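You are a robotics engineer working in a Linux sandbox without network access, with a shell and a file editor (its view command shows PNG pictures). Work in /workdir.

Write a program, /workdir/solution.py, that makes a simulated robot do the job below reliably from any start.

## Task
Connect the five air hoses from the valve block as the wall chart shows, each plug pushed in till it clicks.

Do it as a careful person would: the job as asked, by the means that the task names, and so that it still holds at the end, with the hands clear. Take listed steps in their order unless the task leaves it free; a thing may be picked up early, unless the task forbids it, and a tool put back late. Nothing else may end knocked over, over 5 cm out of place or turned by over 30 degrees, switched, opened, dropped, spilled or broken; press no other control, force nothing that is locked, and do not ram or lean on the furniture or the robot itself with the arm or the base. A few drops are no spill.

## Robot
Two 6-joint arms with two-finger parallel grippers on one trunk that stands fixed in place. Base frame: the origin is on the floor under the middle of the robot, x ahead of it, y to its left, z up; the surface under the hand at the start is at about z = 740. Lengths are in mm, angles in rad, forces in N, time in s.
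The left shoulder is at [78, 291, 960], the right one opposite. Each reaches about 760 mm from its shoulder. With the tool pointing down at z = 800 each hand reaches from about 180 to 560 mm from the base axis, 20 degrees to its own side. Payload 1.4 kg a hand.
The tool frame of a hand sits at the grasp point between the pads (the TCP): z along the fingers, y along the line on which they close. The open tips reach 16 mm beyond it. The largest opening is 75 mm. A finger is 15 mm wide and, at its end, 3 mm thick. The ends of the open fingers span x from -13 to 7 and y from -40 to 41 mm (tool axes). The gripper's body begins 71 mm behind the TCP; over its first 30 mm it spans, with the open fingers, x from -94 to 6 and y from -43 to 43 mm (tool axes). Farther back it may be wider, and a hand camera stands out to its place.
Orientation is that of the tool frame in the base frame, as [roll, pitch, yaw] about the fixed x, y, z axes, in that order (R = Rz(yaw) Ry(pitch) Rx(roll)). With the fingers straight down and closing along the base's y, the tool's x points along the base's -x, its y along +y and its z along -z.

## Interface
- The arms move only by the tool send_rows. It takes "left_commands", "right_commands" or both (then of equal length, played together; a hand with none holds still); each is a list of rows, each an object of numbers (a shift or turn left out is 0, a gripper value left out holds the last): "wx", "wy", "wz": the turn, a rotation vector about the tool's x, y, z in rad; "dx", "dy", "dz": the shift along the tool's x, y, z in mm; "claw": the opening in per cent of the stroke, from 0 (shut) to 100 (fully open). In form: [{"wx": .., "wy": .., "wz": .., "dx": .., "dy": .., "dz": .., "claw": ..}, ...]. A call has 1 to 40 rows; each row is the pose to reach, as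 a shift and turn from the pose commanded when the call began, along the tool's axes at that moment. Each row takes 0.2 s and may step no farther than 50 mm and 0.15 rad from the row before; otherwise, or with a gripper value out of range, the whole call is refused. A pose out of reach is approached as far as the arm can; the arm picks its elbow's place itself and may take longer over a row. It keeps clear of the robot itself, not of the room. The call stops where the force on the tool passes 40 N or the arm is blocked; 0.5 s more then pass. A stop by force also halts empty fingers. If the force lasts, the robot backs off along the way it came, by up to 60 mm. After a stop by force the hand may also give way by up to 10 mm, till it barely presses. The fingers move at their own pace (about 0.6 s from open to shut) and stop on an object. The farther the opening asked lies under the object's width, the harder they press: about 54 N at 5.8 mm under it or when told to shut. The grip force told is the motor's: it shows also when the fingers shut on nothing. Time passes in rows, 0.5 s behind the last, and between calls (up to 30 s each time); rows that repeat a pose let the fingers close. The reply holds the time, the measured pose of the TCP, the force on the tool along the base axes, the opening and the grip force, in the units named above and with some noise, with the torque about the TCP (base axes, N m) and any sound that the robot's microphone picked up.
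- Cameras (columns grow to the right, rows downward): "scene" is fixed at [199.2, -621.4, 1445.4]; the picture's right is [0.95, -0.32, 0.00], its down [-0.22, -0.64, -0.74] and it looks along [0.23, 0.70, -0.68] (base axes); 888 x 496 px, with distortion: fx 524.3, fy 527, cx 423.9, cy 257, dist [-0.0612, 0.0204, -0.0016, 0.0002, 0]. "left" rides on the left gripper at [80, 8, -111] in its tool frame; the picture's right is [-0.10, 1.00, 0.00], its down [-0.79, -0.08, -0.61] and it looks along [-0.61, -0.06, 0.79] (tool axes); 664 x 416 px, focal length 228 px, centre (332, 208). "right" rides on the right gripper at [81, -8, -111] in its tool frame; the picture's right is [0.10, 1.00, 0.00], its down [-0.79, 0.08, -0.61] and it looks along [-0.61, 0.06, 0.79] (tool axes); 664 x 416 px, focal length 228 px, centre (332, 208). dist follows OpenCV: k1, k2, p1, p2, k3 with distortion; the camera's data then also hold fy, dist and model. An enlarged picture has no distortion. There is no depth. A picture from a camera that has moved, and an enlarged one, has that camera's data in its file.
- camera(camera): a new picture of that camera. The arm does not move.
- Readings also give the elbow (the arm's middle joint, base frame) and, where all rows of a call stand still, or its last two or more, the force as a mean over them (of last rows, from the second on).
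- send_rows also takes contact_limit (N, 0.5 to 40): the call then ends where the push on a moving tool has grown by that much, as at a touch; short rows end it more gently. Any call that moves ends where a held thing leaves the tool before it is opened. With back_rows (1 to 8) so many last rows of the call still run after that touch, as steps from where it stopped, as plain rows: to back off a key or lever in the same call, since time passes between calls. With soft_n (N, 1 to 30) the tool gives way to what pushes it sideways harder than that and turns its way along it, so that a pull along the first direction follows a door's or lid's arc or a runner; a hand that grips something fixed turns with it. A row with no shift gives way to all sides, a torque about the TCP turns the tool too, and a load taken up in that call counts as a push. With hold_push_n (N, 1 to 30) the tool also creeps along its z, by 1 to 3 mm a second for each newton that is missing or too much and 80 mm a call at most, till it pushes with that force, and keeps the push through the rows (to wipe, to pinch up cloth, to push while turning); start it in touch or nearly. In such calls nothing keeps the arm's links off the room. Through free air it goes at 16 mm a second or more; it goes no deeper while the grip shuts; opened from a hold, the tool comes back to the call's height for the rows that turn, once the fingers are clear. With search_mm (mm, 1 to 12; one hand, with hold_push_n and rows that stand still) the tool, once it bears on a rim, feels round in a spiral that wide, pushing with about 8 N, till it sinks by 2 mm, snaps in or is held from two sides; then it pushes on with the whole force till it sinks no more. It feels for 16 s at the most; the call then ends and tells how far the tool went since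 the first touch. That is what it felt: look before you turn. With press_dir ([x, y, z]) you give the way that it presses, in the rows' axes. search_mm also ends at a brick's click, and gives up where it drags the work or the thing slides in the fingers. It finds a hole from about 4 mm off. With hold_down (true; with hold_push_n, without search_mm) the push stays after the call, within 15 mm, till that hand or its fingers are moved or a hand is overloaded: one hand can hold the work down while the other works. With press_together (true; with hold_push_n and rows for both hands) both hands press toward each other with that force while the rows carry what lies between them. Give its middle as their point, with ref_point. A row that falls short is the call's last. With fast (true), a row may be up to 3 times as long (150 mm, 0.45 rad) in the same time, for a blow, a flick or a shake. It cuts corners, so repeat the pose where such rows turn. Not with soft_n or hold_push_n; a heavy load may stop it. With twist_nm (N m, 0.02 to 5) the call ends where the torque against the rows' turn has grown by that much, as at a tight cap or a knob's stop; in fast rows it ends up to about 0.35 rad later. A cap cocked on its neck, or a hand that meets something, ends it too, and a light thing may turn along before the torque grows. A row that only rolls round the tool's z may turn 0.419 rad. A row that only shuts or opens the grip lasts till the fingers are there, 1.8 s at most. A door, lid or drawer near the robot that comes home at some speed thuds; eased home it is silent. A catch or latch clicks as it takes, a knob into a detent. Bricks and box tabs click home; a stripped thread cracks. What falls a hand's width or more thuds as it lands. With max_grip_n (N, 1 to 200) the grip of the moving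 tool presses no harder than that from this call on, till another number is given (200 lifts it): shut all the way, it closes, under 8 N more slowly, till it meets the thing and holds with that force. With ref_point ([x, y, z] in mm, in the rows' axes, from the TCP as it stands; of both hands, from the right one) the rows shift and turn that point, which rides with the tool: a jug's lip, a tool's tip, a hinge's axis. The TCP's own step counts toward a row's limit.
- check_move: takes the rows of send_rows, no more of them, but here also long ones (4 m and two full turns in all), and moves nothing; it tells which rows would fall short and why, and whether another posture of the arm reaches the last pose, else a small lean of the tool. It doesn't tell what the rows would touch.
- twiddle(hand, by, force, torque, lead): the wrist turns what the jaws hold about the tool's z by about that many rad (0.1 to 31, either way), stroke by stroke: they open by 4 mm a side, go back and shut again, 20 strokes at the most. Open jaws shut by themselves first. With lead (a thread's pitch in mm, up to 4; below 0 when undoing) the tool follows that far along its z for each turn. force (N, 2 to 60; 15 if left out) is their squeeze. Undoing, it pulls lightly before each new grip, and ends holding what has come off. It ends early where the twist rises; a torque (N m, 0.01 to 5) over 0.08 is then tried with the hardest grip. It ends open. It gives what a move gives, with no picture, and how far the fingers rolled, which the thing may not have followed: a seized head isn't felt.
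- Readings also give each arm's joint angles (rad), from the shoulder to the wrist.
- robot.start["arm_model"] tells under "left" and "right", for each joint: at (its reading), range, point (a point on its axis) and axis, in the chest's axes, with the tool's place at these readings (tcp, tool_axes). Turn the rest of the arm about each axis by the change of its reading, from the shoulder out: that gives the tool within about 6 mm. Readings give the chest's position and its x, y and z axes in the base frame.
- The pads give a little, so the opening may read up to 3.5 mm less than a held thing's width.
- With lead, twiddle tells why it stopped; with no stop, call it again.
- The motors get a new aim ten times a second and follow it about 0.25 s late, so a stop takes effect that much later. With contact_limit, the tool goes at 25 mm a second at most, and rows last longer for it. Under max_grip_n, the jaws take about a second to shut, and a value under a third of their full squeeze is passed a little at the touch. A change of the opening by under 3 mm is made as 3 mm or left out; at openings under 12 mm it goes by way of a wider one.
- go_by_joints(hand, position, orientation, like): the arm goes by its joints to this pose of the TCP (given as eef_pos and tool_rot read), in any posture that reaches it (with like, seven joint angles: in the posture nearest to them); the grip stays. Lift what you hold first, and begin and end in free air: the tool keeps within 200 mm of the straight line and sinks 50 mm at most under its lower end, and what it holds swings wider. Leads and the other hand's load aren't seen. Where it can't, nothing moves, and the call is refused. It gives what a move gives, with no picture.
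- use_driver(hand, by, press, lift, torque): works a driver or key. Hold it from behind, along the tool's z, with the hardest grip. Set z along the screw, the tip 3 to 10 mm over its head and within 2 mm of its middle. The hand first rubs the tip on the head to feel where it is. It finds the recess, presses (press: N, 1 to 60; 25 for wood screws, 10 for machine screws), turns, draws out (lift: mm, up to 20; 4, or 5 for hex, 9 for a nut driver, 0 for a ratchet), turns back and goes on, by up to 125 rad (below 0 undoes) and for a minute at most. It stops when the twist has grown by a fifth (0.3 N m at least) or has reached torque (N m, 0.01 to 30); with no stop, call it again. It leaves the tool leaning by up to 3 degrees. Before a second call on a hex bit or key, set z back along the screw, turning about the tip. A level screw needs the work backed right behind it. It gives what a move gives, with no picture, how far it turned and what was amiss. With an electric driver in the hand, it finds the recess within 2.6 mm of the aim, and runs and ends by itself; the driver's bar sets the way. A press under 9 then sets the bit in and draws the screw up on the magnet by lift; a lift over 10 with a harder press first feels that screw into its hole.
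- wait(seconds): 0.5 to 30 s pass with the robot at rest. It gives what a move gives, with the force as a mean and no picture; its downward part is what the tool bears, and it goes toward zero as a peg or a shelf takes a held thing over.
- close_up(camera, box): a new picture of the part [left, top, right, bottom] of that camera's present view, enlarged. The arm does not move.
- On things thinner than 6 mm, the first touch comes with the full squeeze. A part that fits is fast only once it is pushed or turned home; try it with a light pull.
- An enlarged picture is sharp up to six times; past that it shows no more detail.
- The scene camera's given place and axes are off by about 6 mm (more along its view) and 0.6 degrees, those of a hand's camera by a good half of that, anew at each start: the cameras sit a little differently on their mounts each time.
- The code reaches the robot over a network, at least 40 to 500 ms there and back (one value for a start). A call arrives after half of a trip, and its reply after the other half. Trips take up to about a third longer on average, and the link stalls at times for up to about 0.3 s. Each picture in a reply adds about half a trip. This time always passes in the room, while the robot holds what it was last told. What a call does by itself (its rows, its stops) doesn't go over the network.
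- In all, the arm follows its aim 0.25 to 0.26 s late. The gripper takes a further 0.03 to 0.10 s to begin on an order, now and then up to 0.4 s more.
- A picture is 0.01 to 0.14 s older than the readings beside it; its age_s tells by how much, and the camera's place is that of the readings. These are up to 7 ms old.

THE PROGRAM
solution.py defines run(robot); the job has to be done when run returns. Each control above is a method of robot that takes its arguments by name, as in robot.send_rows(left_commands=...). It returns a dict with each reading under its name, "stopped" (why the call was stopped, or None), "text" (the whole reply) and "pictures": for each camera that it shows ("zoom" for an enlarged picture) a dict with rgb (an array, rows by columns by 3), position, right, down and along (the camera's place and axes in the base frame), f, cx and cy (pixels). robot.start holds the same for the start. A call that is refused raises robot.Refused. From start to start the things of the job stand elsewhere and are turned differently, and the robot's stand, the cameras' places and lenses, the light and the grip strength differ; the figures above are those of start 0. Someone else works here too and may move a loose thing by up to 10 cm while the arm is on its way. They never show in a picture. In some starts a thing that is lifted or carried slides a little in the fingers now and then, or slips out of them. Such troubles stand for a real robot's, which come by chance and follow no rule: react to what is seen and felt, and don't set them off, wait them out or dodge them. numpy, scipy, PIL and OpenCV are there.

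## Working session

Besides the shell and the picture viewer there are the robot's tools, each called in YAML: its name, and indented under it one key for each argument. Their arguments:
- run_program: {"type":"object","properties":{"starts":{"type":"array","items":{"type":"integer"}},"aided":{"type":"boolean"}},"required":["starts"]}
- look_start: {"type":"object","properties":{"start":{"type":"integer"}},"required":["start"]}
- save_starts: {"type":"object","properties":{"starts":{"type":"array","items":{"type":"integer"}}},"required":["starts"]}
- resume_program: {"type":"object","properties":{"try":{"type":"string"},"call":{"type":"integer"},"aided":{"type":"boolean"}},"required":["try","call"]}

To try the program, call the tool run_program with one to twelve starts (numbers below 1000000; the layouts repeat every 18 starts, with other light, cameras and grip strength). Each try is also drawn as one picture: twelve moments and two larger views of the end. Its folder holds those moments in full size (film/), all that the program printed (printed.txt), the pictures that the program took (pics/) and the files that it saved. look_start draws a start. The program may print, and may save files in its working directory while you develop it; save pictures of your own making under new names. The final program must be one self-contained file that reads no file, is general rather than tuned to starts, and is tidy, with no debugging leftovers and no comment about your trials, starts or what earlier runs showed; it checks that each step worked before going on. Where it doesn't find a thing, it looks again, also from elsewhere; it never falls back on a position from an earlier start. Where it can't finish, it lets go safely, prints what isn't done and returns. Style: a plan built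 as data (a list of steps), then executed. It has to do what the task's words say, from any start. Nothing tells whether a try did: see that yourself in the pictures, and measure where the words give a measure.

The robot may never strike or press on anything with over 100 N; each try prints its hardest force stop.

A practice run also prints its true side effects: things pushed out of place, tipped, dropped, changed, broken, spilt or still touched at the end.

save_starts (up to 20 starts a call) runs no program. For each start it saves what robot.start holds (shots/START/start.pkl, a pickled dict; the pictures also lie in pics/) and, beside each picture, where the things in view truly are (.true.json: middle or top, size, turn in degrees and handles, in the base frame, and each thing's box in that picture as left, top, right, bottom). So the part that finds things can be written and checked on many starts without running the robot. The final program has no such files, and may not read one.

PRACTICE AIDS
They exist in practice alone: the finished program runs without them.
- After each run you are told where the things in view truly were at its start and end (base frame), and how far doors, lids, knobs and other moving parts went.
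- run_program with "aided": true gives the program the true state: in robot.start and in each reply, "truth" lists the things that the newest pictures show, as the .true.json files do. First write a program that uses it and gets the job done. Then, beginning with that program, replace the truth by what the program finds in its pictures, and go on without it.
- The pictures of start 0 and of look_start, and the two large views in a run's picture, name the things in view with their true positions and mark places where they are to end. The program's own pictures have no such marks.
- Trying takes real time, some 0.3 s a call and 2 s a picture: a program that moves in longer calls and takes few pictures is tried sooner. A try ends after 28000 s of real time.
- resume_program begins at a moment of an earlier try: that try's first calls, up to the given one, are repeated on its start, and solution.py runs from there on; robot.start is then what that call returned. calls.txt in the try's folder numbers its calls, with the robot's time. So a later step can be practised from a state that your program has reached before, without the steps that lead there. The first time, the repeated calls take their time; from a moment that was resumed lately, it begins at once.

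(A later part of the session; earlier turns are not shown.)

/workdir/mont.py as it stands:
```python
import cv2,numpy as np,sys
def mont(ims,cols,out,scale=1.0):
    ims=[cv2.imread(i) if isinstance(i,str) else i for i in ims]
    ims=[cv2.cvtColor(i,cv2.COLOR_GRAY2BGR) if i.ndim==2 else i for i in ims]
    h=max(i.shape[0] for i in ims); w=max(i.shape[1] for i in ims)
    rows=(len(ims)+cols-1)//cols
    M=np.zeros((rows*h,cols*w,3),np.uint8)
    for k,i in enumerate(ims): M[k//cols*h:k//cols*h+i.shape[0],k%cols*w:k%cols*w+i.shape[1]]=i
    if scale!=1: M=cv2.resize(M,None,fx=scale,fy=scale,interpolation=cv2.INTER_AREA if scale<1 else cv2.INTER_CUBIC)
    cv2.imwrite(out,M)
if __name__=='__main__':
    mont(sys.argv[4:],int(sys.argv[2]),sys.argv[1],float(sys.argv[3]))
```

run_program:
  starts: [4,9,6]
  aided: true

```text
start 4: the program ran to its end; ended at 163 s after 128 calls; force stops 0; side effects: none; picture: runs/004_start4/film.png
truly, at the start (base frame, mm): yellow air hose middle [330.0, -21.0, 743.0]; yellow hose plug middle [300.0, 203.0, 747.0], turned -173.0 degrees; yellow hose plug middle [356.0, -245.0, 747.0], turned 7.0 degrees; blue air hose middle [404.0, -75.0, 745.0]; blue hose plug middle [343.0, 142.0, 747.0], turned -166.0 degrees; blue hose plug middle [458.0, -294.0, 747.0], turned 15.0 degrees; green air hose middle [243.0, -144.0, 743.0]; green hose plug middle [242.0, 81.0, 747.0], turned 180.0 degrees; green hose plug middle [240.0, -369.0, 747.0], turned 0.0 degrees; red air hose middle [348.0, -11.0, 744.0]; red hose plug middle [400.0, 208.0, 747.0], turned 169.0 degrees; red hose plug middle [293.0, -230.0, 747.0], turned -11.0 degrees; white air hose middle [437.0, -8.0, 743.0]; white hose plug middle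 [460.0, 216.0, 747.0], turned 173.0 degrees; white hose plug middle [404.0, -232.0, 747.0], turned -7.0 degrees
truly, at the end (base frame, mm): yellow air hose middle [330.0, -21.0, 743.0]; yellow hose plug middle [300.0, 203.0, 747.0], turned -173.0 degrees; yellow hose plug middle [356.0, -245.0, 747.0], turned 7.0 degrees; blue air hose middle [404.0, -75.0, 745.0]; blue hose plug middle [343.0, 142.0, 747.0], turned -166.0 degrees; blue hose plug middle [458.0, -294.0, 747.0], turned 15.0 degrees; green air hose middle [243.0, -144.0, 743.0]; green hose plug middle [242.0, 81.0, 747.0], turned 180.0 degrees; green hose plug middle [240.0, -369.0, 747.0], turned 0.0 degrees; red air hose middle [348.0, -11.0, 744.0]; red hose plug middle [400.0, 208.0, 747.0], turned 169.0 degrees; red hose plug middle [293.0, -230.0, 747.0], turned -11.0 degrees; white air hose middle [437.0, -8.0, 743.0]; white hose plug middle [460.0, 216.0, 747.0], turned 173.0 degrees; white hose plug middle [404.0, -232.0, 747.0], turned -7.0 degrees; green board pack middle [225.0, 490.0, 750.0], turned -86.0 degrees
6 -1.7] [-0.3  0.1  1.1]
96 cam right
97 rows right 6 {} [368.6, -138.4, 873.3] F [1.7, 0.0, -0.2] w 0.0 41.8 None 2.02 125.5 {}
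   err [ 2.6 -1.8  0.8] [-0.2  0.5 -1. ]
98 cam right
99 rows right 8 {} [453.4, -94.9, 910.7] F [-8.6, -3.5, -2.3] w 0.0 41.2 None 2.49 127.8 {}
   err [-2.3  2.1  1.8] [ 0.1 -0.8  0.2]
100 cam right
101 rows right 16 {} [409.5, -9.5, 853.4] F [-3.0, -5.2, -0.7] w 0.0 41.6 None 3.71 131.7 {}
   err [-1.1 -2.   1.5] [0.3 0.2 0.3]
102 cam right
103 rows right 15 {} [340.4, 78.8, 825.3] F [2.5, 6.0, -1.6] w 0.0 42.0 None 3.44 135.3 {}
   err [ 1.9  1.2 -2.2] [-0.3  0.1 -0.7]
104 cam right
105 rows right 4 {} [373.5, 75.7, 887.5] F [-5.0, -5.4, -2.1] w 0.0 42.0 None 1.53 136.8 {}
   err [-4.1  0.8  4.3] [ 0.5 -0.4  0.5]
106 cam right
107 rows right 8 {} [369.0, -147.6, 901.3] F [3.6, 1.1, -0.4] w 0.0 41.3 None 2.63 139.1 {}
   err [ 3.7  0.2 -3.4] [-0.6  0.4  0.3]
108 cam right
109 rows right 5 {} [356.2, -3.0, 865.7] F [0.9, -0.6, -1.6] w 0.0 41.3 None 1.92 140.8 {}
   err [0.6 1.7 1.5] [ 0.5  0.  -0. ]
110 cam right
111 rows right 8 {} [356.8, -235.1, 836.9] F [4.9, 2.7, -1.2] w 0.0 42.1 None 2.19 143.2 {}
   err [-0.9 -0.3  0.8] [-0.1  0.2  0.1]
112 cam right
113 rows right 6 {} [352.4, -111.9, 849.3] F [-5.1, -4.8, -0.9] w 0.0 41.6 None 1.97 145.0 {}
   err [-0.3 -3.3  0.4] [ 0.  -0.2 -0.6]
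114 cam right
115 rows right 8 {} [437.5, 78.8, 905.4] F [-5.9, -9.8, -3.7] w 0.0 41.9 None 1.91 147.3 {}
   err [-0.8  1.  -2.2] [0.  0.2 0.5]
116 cam right
117 rows right 7 {} [350.6, -87.5, 858.7] F [3.2, 3.4, -0.1] w 0.0 41.6 None 1.94 149.4 {}
   err [-0.3  2.5  1.6] [-0.7  0.1 -0.4]
118 cam right
119 rows right 5 {} [356.1, -53.4, 872.1] F [-6.1, -3.1, -0.1] w 0.0 41.3 None 1.52 151.0 {}
   err [-0.4 -1.5  1.5] [ 0.6 -0.5 -0. ]
120 cam right
121 rows right 11 {} [421.7, -256.2, 845.0] F [-2.7, 0.1, 1.4] w 0.0 42.2 None 1.81 154.1 {}
   err [ 1.8  2.  -1.5] [-0.1  0.6  0.7]
122 cam right
123 rows right 8 {} [354.7, -109.6, 851.5] F [-5.7, -3.1, -1.2] w 0.0 41.4 None 1.39 156.4 {}
   err [-1.  -4.4  1.3] [ 0.1 -0.4 -1. ]
124 cam right
125 rows right 7 {} [393.8, -170.3, 847.6] F [-6.3, -1.6, 0.0] w 0.0 41.6 None 2.34 158.4 {}
   err [ 1.8  4.7 -2.3] [-0.2  0.3  1. ]
126 cam right
127 rows right 7 {} [348.5, -251.4, 948.2] F [3.4, 0.4, 0.9] w 0.0 41.8 None 1.5 160.5 {}
   err [-1.5 -1.4 -1.8] [ 0.   0.2 -0.6]
128 rows right 8 {} [250.5, -448.5, 1000.9] F [-3.8, 4.4, -3.4] w 0.0 41.2 None 1.34 162.7 {}
   err [0.5 1.5 0.9] [ 0.2 -0.7  0. ]

start 9: the program ran to its end; ended at 194 s after 128 calls; force stops 0; side effects: none; picture: runs/004_start9/film.png
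truly, at the start (base frame, mm): yellow air hose middle [385.0, 190.0, 743.0]; yellow hose plug middle [362.0, 414.0, 747.0], turned -175.0 degrees; yellow hose plug middle [404.0, -35.0, 747.0], turned 5.0 degrees; blue air hose middle [495.0, -14.0, 743.0]; blue hose plug middle [474.0, 210.0, 747.0], turned 160.0 degrees; blue hose plug middle [511.0, -238.0, 747.0], turned 2.0 degrees; green air hose middle [385.0, -3.0, 744.0]; green hose plug middle [327.0, 214.0, 747.0], turned -169.0 degrees; green hose plug middle [436.0, -222.0, 747.0], turned 16.0 degrees; red air hose middle [346.0, 63.0, 743.0]; red hose plug middle [352.0, 287.0, 747.0], turned -179.0 degrees; red hose plug middle [332.0, -162.0, 747.0], turned -3.0 degrees; white air hose middle [441.0, 181.0, 746.0]; white hose plug middle [480.0, 374.0, 747.0], turned -177.0 degrees; white hose plug middle [275.0, 116.0, 747.0], turned -105.0 degrees
truly, at the end (base frame, mm): yellow air hose middle [385.0, 190.0, 743.0]; yellow hose plug middle [362.0, 414.0, 747.0], turned -175.0 degrees; yellow hose plug middle [404.0, -35.0, 747.0], turned 5.0 degrees; blue air hose middle [495.0, -14.0, 743.0]; blue hose plug middle [474.0, 210.0, 747.0], turned 160.0 degrees; blue hose plug middle [511.0, -238.0, 747.0], turned 2.0 degrees; green air hose middle [385.0, -3.0, 744.0]; green hose plug middle [327.0, 214.0, 747.0], turned -169.0 degrees; green hose plug middle [436.0, -222.0, 747.0], turned 16.0 degrees; red air hose middle [346.0, 63.0, 743.0]; red hose plug middle [352.0, 287.0, 747.0], turned -179.0 degrees; red hose plug middle [332.0, -162.0, 747.0], turned -3.0 degrees; white air hose middle [441.0, 181.0, 746.0]; white hose plug middle [480.0, 374.0, 747.0], turned -177.0 degrees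; white hose plug middle [275.0, 116.0, 747.0], turned -105.0 degrees; copper nozzle middle [425.0, -590.0, 875.0], turned -90.0 degrees
 1.6  1.8 -3.2] [0.2 0.3 0.9]
96 cam right
97 rows right 6 {} [367.1, -137.6, 871.3] F [-2.9, -1.6, 0.6] w 0.0 42.2 None 2.02 149.8 {}
   err [ 1.1 -1.  -1.2] [-0.8  0.4 -0.8]
98 cam right
99 rows right 8 {} [453.9, -96.6, 912.5] F [-7.8, -3.0, -2.2] w 0.0 42.4 None 2.8 152.5 {}
   err [-1.8  0.4  3.6] [ 0.2 -0.9  0.3]
100 cam right
101 rows right 16 {} [411.0, -9.0, 852.8] F [-3.0, -2.8, -0.6] w 0.0 42.7 None 3.67 156.9 {}
   err [ 0.4 -1.5  0.9] [0.4 0.4 0.3]
102 cam right
103 rows right 15 {} [339.8, 77.7, 824.3] F [-1.4, -0.5, 0.3] w 0.0 41.7 None 3.32 161.0 {}
   err [ 1.3  0.1 -3.2] [-0.5  0.1 -0.7]
104 cam right
105 rows right 4 {} [376.6, 77.0, 887.6] F [-6.1, -7.6, -1.8] w 0.0 42.2 None 1.51 162.9 {}
   err [-1.   2.1  4.4] [ 0.7 -0.6  0.5]
106 cam right
107 rows right 8 {} [366.8, -147.9, 903.3] F [6.4, 2.4, 1.1] w 0.0 42.0 None 2.63 165.7 {}
   err [ 1.5 -0.1 -1.4] [-0.6  0.4 -0.2]
108 cam right
109 rows right 5 {} [353.6, -6.2, 866.5] F [-4.4, -6.9, -1.3] w 0.0 42.1 None 1.51 167.9 {}
   err [-2.  -1.5  2.3] [ 0.4 -0.   0.4]
110 cam right
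111 rows right 8 {} [357.9, -232.7, 835.0] F [3.4, 1.7, -0.2] w 0.0 42.0 None 2.03 170.6 {}
   err [ 0.2  2.1 -1.1] [0.  0.4 0.1]
112 cam right
113 rows right 6 {} [351.9, -109.2, 850.5] F [1.2, -0.2, -0.6] w 0.0 42.4 None 1.85 173.0 {}
   err [-0.8 -0.6  1.6] [ 0.3 -0.5 -0.8]
114 cam right
115 rows right 8 {} [438.3, 77.6, 907.5] F [3.8, 5.7, 1.7] w 0.0 42.4 None 2.37 176.1 {}
   err [-0.  -0.2 -0.1] [-0.1  0.2  0.7]
116 cam right
117 rows right 7 {} [349.2, -88.1, 853.7] F [4.0, 2.9, 0.1] w 0.0 41.9 None 1.87 178.6 {}
   err [-1.7  1.9 -3.4] [-0.8  0.2 -0.5]
118 cam right
119 rows right 5 {} [356.1, -53.1, 873.3] F [-4.1, -1.6, -0.6] w 0.0 42.5 None 1.53 180.8 {}
   err [-0.4 -1.2  2.7] [ 0.4 -0.7  0. ]
120 cam right
121 rows right 11 {} [421.2, -256.8, 844.6] F [2.3, 1.2, 0.7] w 0.0 41.7 None 2.5 184.2 {}
   err [ 1.3  1.4 -1.9] [0.4 0.7 0.8]
122 cam right
123 rows right 8 {} [357.8, -107.1, 849.9] F [-5.1, -3.6, -0.3] w 0.0 42.0 None 2.16 186.9 {}
   err [ 2.1 -1.9 -0.3] [-0.1 -0.3 -1.1]
124 cam right
125 rows right 7 {} [392.1, -171.4, 848.1] F [5.3, 3.4, -1.2] w 0.0 42.7 None 1.98 189.4 {}
   err [ 0.1  3.6 -1.8] [-0.2  0.2  1.1]
126 cam right
127 rows right 7 {} [348.7, -251.1, 948.0] F [2.8, 1.6, -0.2] w 0.0 42.4 None 2.05 192.0 {}
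   err [-1.3 -1.1 -2. ] [-0.3  0.  -0.7]
128 rows right 8 {} [250.1, -449.7, 1001.8] F [-4.5, 2.7, -3.7] w 0.0 42.0 None 2.18 194.3 {}
   err [0.1 0.3 1.8] [ 0.5 -0.4 -0.2]

start 6: the program ran to its end; ended at 164 s after 128 calls; force stops 0; side effects: none; picture: runs/004_start6/film.png
truly, at the start (base frame, mm): yellow air hose middle [447.0, -42.0, 743.0]; yellow hose plug middle [464.0, 183.0, 747.0], turned 175.0 degrees; yellow hose plug middle [426.0, -266.0, 747.0], turned -5.0 degrees; blue air hose middle [447.0, 147.0, 743.0]; blue hose plug middle [462.0, 372.0, 747.0], turned 176.0 degrees; blue hose plug middle [428.0, -78.0, 747.0], turned -4.0 degrees; green air hose middle [270.0, 180.0, 743.0]; green hose plug middle [305.0, 403.0, 747.0], turned 170.0 degrees; green hose plug middle [230.0, -42.0, 747.0], turned -10.0 degrees; red air hose middle [284.0, 98.0, 743.0]; red hose plug middle [337.0, 317.0, 747.0], turned 166.0 degrees; red hose plug middle [226.0, -120.0, 747.0], turned -14.0 degrees; white air hose middle [348.0, 29.0, 743.0]; white hose plug middle [361.0, 254.0, 747.0], turned 176.0 degrees; white hose plug middle [330.0, -196.0, 747.0], turned -4.0 degrees
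truly, at the end (base frame, mm): yellow air hose middle [447.0, -42.0, 743.0]; yellow hose plug middle [464.0, 183.0, 747.0], turned 175.0 degrees; yellow hose plug middle [426.0, -266.0, 747.0], turned -5.0 degrees; blue air hose middle [447.0, 147.0, 743.0]; blue hose plug middle [462.0, 372.0, 747.0], turned 176.0 degrees; blue hose plug middle [428.0, -78.0, 747.0], turned -4.0 degrees; green air hose middle [270.0, 180.0, 743.0]; green hose plug middle [230.0, -42.0, 747.0], turned -10.0 degrees; red air hose middle [284.0, 98.0, 743.0]; red hose plug middle [337.0, 317.0, 747.0], turned 166.0 degrees; red hose plug middle [226.0, -120.0, 747.0], turned -14.0 degrees; white air hose middle [348.0, 29.0, 743.0]; white hose plug middle [361.0, 254.0, 747.0], turned 176.0 degrees; white hose plug middle [330.0, -196.0, 747.0], turned -4.0 degrees; copper nozzle middle [375.0, -640.0, 875.0], turned -90.0 degrees; lens barrel middle [375.0, -640.0, 827.0], turned -90.0 degrees
truly, parts that move: brown mailer right inner wall turns from 90 (shut) to 0 (open) degrees: 0 at the start, 0 to 0 on the way, 0 at the end
 2.6 -3. ] [ 0.  -0.2  1. ]
96 cam right
97 rows right 6 {} [365.3, -137.7, 872.6] F [2.3, 0.0, -0.8] w 0.0 41.7 None 1.99 127.0 {}
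   err [-0.7 -1.1  0.1] [-0.6  0.4 -0.9]
98 cam right
99 rows right 8 {} [455.8, -96.0, 911.4] F [-5.9, -1.7, -1.4] w 0.0 41.7 None 2.21 129.4 {}
   err [0.1 1.  2.5] [ 0.1 -0.7  0.4]
100 cam right
101 rows right 16 {} [411.0, -9.1, 853.4] F [-2.2, -2.8, -0.5] w 0.0 42.1 None 3.63 133.2 {}
   err [ 0.4 -1.6  1.5] [0.5 0.4 0.5]
102 cam right
103 rows right 15 {} [339.9, 78.3, 823.3] F [1.0, 0.1, -1.1] w 0.0 41.9 None 3.32 136.9 {}
   err [ 1.4  0.7 -4.2] [-0.9  0.1 -1. ]
104 cam right
105 rows right 4 {} [375.4, 76.2, 886.6] F [-6.3, -7.6, -2.9] w 0.0 42.1 None 1.61 138.4 {}
   err [-2.2  1.3  3.4] [ 0.9 -0.3  0.4]
106 cam right
107 rows right 8 {} [371.2, -147.0, 905.8] F [1.8, 0.9, -1.4] w 0.0 41.8 None 2.1 140.6 {}
   err [5.9 0.8 1.1] [-0.6 -0.1  0. ]
108 cam right
109 rows right 5 {} [352.7, -6.3, 863.4] F [-2.1, -2.2, -1.1] w 0.0 41.7 None 1.53 142.3 {}
   err [-2.9 -1.6 -0.8] [0.4 0.3 0.3]
110 cam right
111 rows right 8 {} [355.2, -233.2, 835.3] F [-0.7, -0.1, -1.5] w 0.0 41.9 None 2.38 144.5 {}
   err [-2.5  1.6 -0.8] [-0.1  0.  -0. ]
112 cam right
113 rows right 6 {} [353.4, -109.5, 850.8] F [-2.2, -4.2, 0.0] w 0.0 41.2 None 1.8 146.3 {}
   err [ 0.7 -0.9  1.9] [ 0.3 -0.2 -0.4]
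114 cam right
115 rows right 8 {} [437.6, 79.1, 907.6] F [-7.4, -10.8, -2.6] w 0.0 42.2 None 2.06 148.7 {}
   err [-0.7  1.3  0. ] [-0.1  0.3  0.7]
116 cam right
117 rows right 7 {} [351.4, -88.2, 855.0] F [5.6, 4.8, -1.0] w 0.0 42.6 None 2.06 150.7 {}
   err [ 0.5  1.8 -2.1] [-0.6 -0.1 -0.4]
118 cam right
119 rows right 5 {} [354.6, -54.7, 872.2] F [-4.2, -2.2, -1.8] w 0.0 42.0 None 1.4 152.4 {}
   err [-1.9 -2.8  1.6] [ 0.5 -0.3  0.1]
120 cam right
121 rows right 11 {} [418.1, -255.5, 844.7] F [-3.9, -0.9, -0.2] w 0.0 42.3 None 2.05 155.2 {}
   err [-1.8  2.7 -1.8] [-0.1  0.6  0.8]
122 cam right
123 rows right 8 {} [358.0, -107.9, 851.8] F [1.6, 1.1, -0.6] w 0.0 42.0 None 1.71 157.5 {}
   err [ 2.3 -2.7  1.6] [ 0.2 -0.8 -1.2]
124 cam right
125 rows right 7 {} [393.8, -171.6, 848.5] F [2.4, 0.2, -1.6] w 0.0 41.4 None 2.31 159.6 {}
   err [ 1.8  3.4 -1.4] [-0.2  0.5  0.9]
126 cam right
127 rows right 7 {} [348.7, -251.9, 948.0] F [3.8, 2.1, 0.6] w 0.0 41.5 None 1.97 161.7 {}
   err [-1.3 -1.9 -2. ] [-0.3  0.3 -0.8]
128 rows right 8 {} [252.4, -448.7, 1000.6] F [-4.4, 2.7, -2.6] w 0.0 42.0 None 1.76 164.1 {}
   err [2.4 1.3 0.6] [ 0.2 -0.6  0.4]
```

```bash
ls /workdir/runs
```

```text
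002_start1
003_start1
004_start4
004_start6
004_start9
```

```bash
cd /workdir; python3 mont.py v/a.png 3 1 runs/004_start4/pics/0{04,06,70}_*.png runs/004_start9/pics/0{08,10,72}_*.png runs/004_start6/pics/0{12,14,74}_*.png; ls runs/004_start4/pics | wc -l; df -h /workdir | tail -1
```

```text
126
/dev/vda        252G  1.7G   80G   3% /[ WARN:0@0.012] global loadsave.cpp:275 findDecoder imread_('runs/004_start4/pics/004_*.png'): can't open/read file: check file path/integrity
[ WARN:0@0.028] global loadsave.cpp:275 findDecoder imread_('runs/004_start4/pics/070_*.png'): can't open/read file: check file path/integrity
[ WARN:0@0.028] global loadsave.cpp:275 findDecoder imread_('runs/004_start9/pics/008_*.png'): can't open/read file: check file path/integrity
[ WARN:0@0.028] global loadsave.cpp:275 findDecoder imread_('runs/004_start9/pics/010_*.png'): can't open/read file: check file path/integrity
[ WARN:0@0.028] global loadsave.cpp:275 findDecoder imread_('runs/004_start9/pics/072_*.png'): can't open/read file: check file path/integrity
[ WARN:0@0.028] global loadsave.cpp:275 findDecoder imread_('runs/004_start6/pics/012_*.png'): can't open/read file: check file path/integrity
[ WARN:0@0.028] global loadsave.cpp:275 findDecoder imread_('runs/004_start6/pics/014_*.png'): can't open/read file: check file path/integrity
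[ WARN:0@0.028] global loadsave.cpp:275 findDecoder imread_('runs/004_start6/pics/074_*.png'): can't open/read file: check file path/integrity
Traceback (most recent call last):
  File "/workdir/mont.py", line 12, in <module>
    mont(sys.argv[4:],int(sys.argv[2]),sys.argv[1],float(sys.argv[3]))
    ~~~~^^^^^^^^^^^^^^^^^^^^^^^^^^^^^^^^^^^^^^^^^^^^^^^^^^^^^^^^^^^^^^
  File "/workdir/mont.py", line 4, in mont
    ims=[cv2.cvtColor(i,cv2.COLOR_GRAY2BGR) if i.ndim==2 else i for i in ims]
                                               ^^^^^^
AttributeError: 'NoneType' object has no attribute 'ndim'
```

View /workdir/v/a.png

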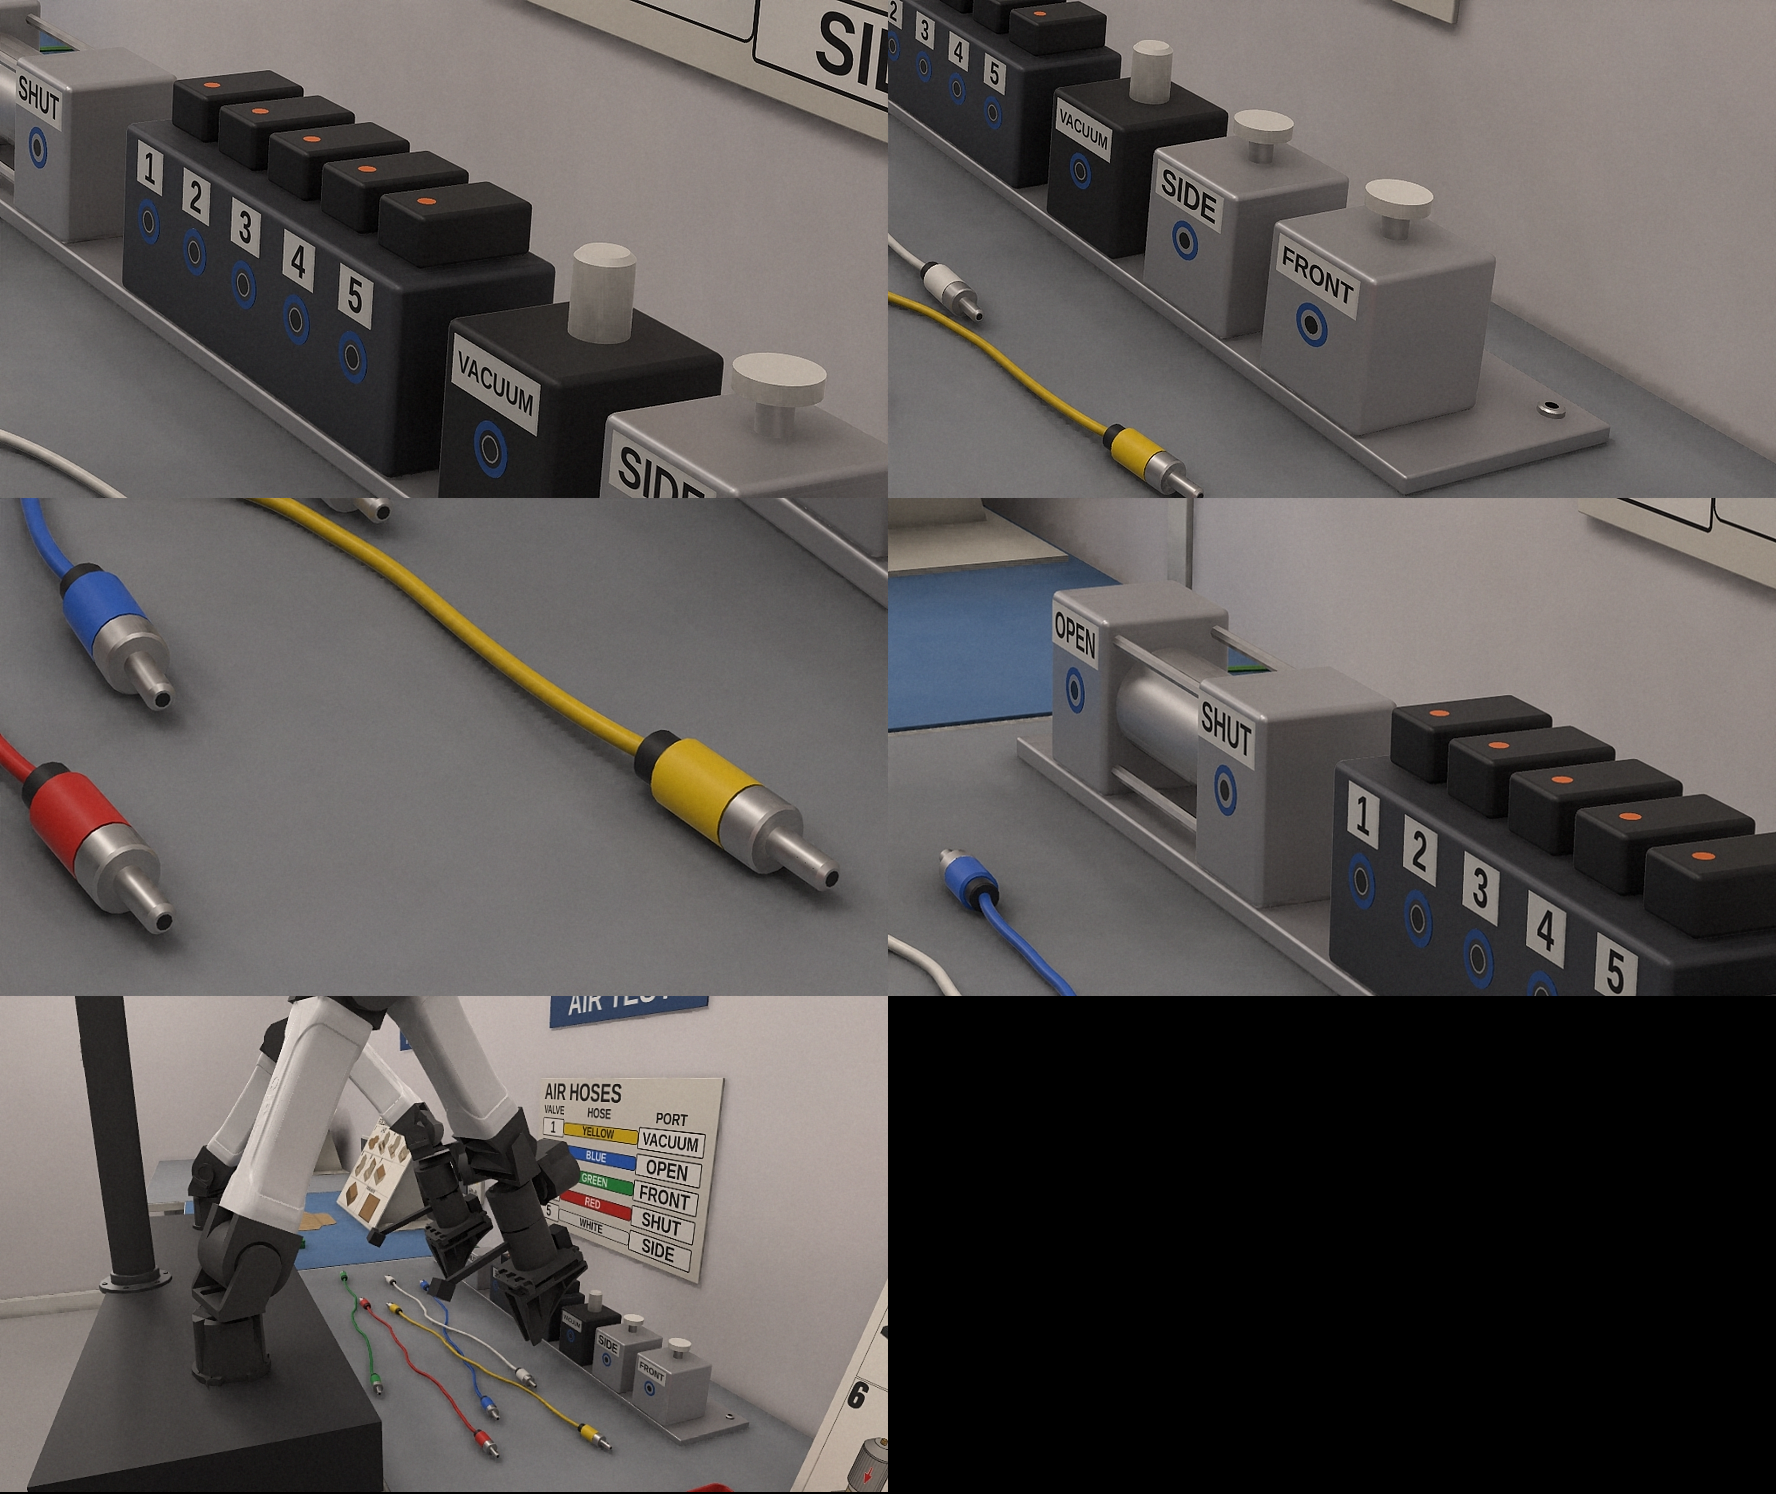

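```bash
cd /workdir; cat > geo.py <<'E'
import numpy as np,cv2,pickle
from kin import *
np.set_printoptions(precision=2,suppress=True,linewidth=200)
def axes(p): return Ro.from_matrix(np.array([p['right'],p['down'],p['along']]).T).as_matrix()
def proj(p,X,C=None,A=None):
    C=p['position'] if C is None else C; A=axes(p) if A is None else A
    v=(np.asarray(X,float)-C)@A; return v[...,:2]/np.maximum(v[...,2:],1e-3)*p['f']+[p['cx']-.5,p['cy']-.5]
def ray(p,uv,A=None):
    A=axes(p) if A is None else A; uv=np.asarray(uv,float)
    v=np.concatenate([(uv-[p['cx']-.5,p['cy']-.5])/p['f'],np.ones(uv.shape[:-1]+(1,))],-1)@A.T
    return v/np.linalg.norm(v,axis=-1,keepdims=True)
def warp(p,O,U,V,nu,nv,C=None,A=None,img=None):
    X=np.array(O,float)+np.arange(nu)[None,:,None]*np.array(U,float)+np.arange(nv)[:,None,None]*np.array(V,float)
    uv=proj(p,X,C,A).astype(np.float32); return cv2.remap(p['rgb'] if img is None else img,uv,None,cv2.INTER_CUBIC)
def save(n,im): cv2.imwrite(n,np.ascontiguousarray(im[...,::-1]) if im.ndim==3 else im)
E
cat > s3.py <<'E'
from geo import *
L=pickle.load(open('runs/004_start4/log.pkl','rb'))
ims=[]
for i,(k,r) in enumerate(L):
    if k in('left','right') and i in (5,7,9,69,71,73):
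        p=r['pictures'][k]; im=p['rgb'].copy()
        if i==5: print(r['truth'][1])
        for t in r['truth']:
            if 'plug' in t['name']:
                u=proj(p,t['centre']); cv2.circle(im,tuple(np.int32(u)),3,(255,0,255),1)
        ims.append(im)
save('v/a.png',np.vstack([np.hstack(ims[:3]),np.hstack(ims[3:])]))
E
python3 s3.py
```

```text
{'name': 'yellow hose plug', 'centre': [300.0, 203.0, 747.0], 'size': [14.0, 14.0, 45.0], 'yaw': -173.0, 'tilt': 90, 'foot_top_z': [739.0, 755.0]}Traceback (most recent call last):
  File "/workdir/s3.py", line 12, in <module>
    save('v/a.png',np.vstack([np.hstack(ims[:3]),np.hstack(ims[3:])]))
                                                 ~~~~~~~~~^^^^^^^^^
    return _nx.concatenate(arrs, 1, dtype=dtype, casting=casting)
           ~~~~~~~~~~~~~~~^^^^^^^^^^^^^^^^^^^^^^^^^^^^^^^^^^^^^^^
ValueError: need at least one array to concatenate
```

```bash
cd /workdir; sed -i 's/69,71,73/68,70,72/' s3.py; python3 s3.py
```

```text
{'name': 'yellow hose plug', 'centre': [300.0, 203.0, 747.0], 'size': [14.0, 14.0, 45.0], 'yaw': -173.0, 'tilt': 90, 'foot_top_z': [739.0, 755.0]}
```

View /workdir/v/a.png

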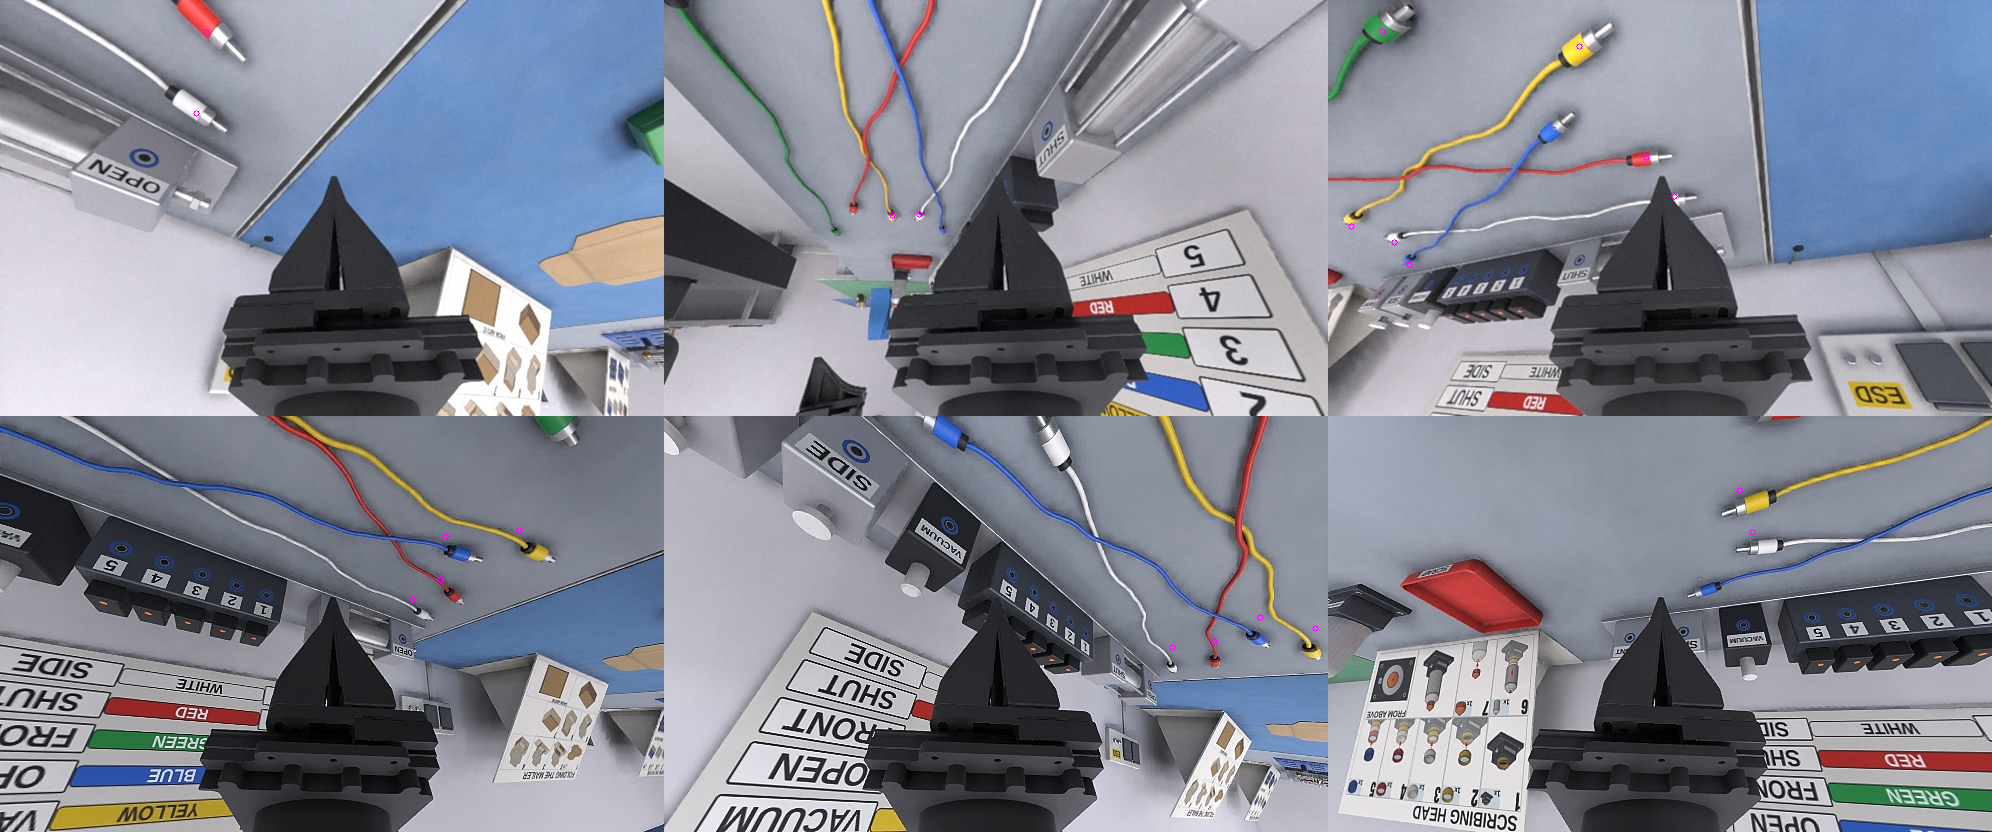

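```bash
cd /workdir; cat > s4.py <<'E'
from geo import *
import sys
from scipy.optimize import least_squares
def plugs(L):
    T={}
    for k,r in L:
        for t in r.get('truth',[]): T[(t['name'],tuple(t.get('centre',())))]=t
    out=[]
    for t in T.values():
        if 'plug' in t['name']:
            col=t['name'].split()[0]; c=np.array(t['centre']); a=np.radians(t['yaw']-90); d=np.array([np.cos(a),np.sin(a),0])
            hs=np.array([x for x in T.values() if x['name']==col+' air hose'][0]['corners']); e=hs[np.argmin(np.linalg.norm(hs-c,axis=1))]
            if d@(c-e)<0: d=-d
            if not any(np.linalg.norm(o[1]-c)<3 for o in out): out.append((col,c,d))
    return out
def cmask(rgb,col):
    h,s,v=cv2.split(cv2.cvtColor(cv2.GaussianBlur(rgb,(0,0),.6),cv2.COLOR_RGB2HSV)); h=h.astype(int)
    h0=dict(yellow=24,blue=109,green=68,red=0)[col]
    return ((np.abs((h-h0+90)%180-90)<12)&(s>110)&(v>50)).astype(np.uint8)
def gather(L):
    P=plugs(L); obs=[]
    for i,(k,r) in enumerate(L):
        if k=='rows': last=r
        if k in('left','right'):
            p=r['pictures'][k]; o=[]
            for col,c,d in P:
                if col=='white': continue
                X=c-8*d; u=proj(p,X); v=X-p['position']; z=v@p['along']
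                if z<50 or not(15<u[0]<650 and 15<u[1]<400) or abs(v@d)/np.linalg.norm(v)>.8: continue
                rad=7*p['f']/z; m=cmask(p['rgb'],col); n=max(3,int(rad*1.2)|1)
                m=cv2.morphologyEx(m,cv2.MORPH_OPEN,cv2.getStructuringElement(cv2.MORPH_ELLIPSE,(n,n)))
                N,lab,st,ce=cv2.connectedComponentsWithStats(m)
                c_=[j for j in range(1,N) if np.linalg.norm(ce[j]-u)<40 and 2.5<st[j,4]/rad**2<9 and st[j,0]>0 and st[j,1]>0 and st[j,0]+st[j,2]<664]
                if len(c_)==1: o.append((X,ce[c_[0]]))
            obs.append(dict(i=i,h=k,p=p,q=np.array(last[k+'_joint angles'])[[0,1,3,4,5,6]],o=o,pos=np.array(last[k+'_eef_pos']),R=Ro.from_euler('xyz',last[k+'_tool_rot']).as_matrix(),F=np.r_[last[k+'_wrist_force'],last[k+'_wrist_torque']]))
    return obs
def cam(K,o,x):
    a,A=K.fk(o['q']); b,B=K.fk(o['q']+x[:6]); D=B@A.T
    return b+D@(o['p']['position']-a)+B@x[6:9], D@axes(o['p'])@rv(x[9:12])
if __name__=='__main__':
  for s in (4,9,6):
    L=pickle.load(open(f'runs/004_start{s}/log.pkl','rb')); obs=gather(L); X={}
    for h in('left','right'):
        K=Kin(L[0][1],h); O=[o for o in obs if o['h']==h and o['o']]
        def res(x):
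            r=[]
            for o in O:
                C,A=cam(K,o,x); r.append((proj(o['p'],[a for a,b in o['o']],C,A)-[b for a,b in o['o']]).ravel())
            return np.r_[np.concatenate(r),x[:6]/.05,x[6:9]/4,x[9:]/.02]
        f=least_squares(res,np.zeros(12),loss='soft_l1'); x=X[h]=f.x
        e=np.array([K.fk(o['q']+x[:6])[0]-K.fk(o['q'])[0] for o in O])
        print(s,h,len(f.fun),'med',np.median(np.abs(f.fun[:-12])).round(2),np.degrees(x[:6]),x[6:9],np.degrees(x[9:]),'tcp err',e.mean(0),e.std(0))
    pickle.dump(X,open(f'v/x{s}.pkl','wb'))
E
python3 s4.py
```

```text
4 left 106 med 1.36 [-1.64  2.09 -1.49  1.56 -1.49  0.28] [-4.1  -4.6   1.48] [-0.09 -0.07  0.52] tcp err [ 1.3   6.07 -6.95] [1.88 1.41 2.06]
4 right 136 med 2.02 [-0.    4.42 -4.13  3.28  2.88 -1.19] [ 2.64  1.92 -4.64] [-0.44  0.12 -0.9 ] tcp err [  5.97  -6.83 -10.47] [1.69 1.44 3.24]
9 left 160 med 1.06 [ 0.52 -0.19  0.58 -1.82  1.4  -0.97] [ 6.23 -0.1   1.46] [-0.3  -0.05  0.61] tcp err [ 4.23 -0.92 -0.23] [0.61 1.75 1.01]
9 right 200 med 0.8 [ 0.22  1.2  -0.39 -0.44  1.08 -0.28] [ 0.71  0.8  -6.2 ] [ 0.21  0.3  -0.37] tcp err [ 2.35 -0.61 -5.62] [0.43 0.75 0.98]
6 left 144 med 2.02 [-2.14  2.17 -3.1   4.33 -0.5  -0.38] [  2.43 -10.53   6.  ] [-0.25 -0.1   2.64] tcp err [ 1.96 13.68 -2.03] [3.54 2.58 2.31]
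6 right 132 med 0.82 [-0.24  1.85 -0.85 -0.3   0.42 -0.91] [  0.11   0.9  -12.7 ] [ 1.03  0.17 -0.04] tcp err [ 3.66 -1.66 -8.07] [0.77 0.78 1.51]
```

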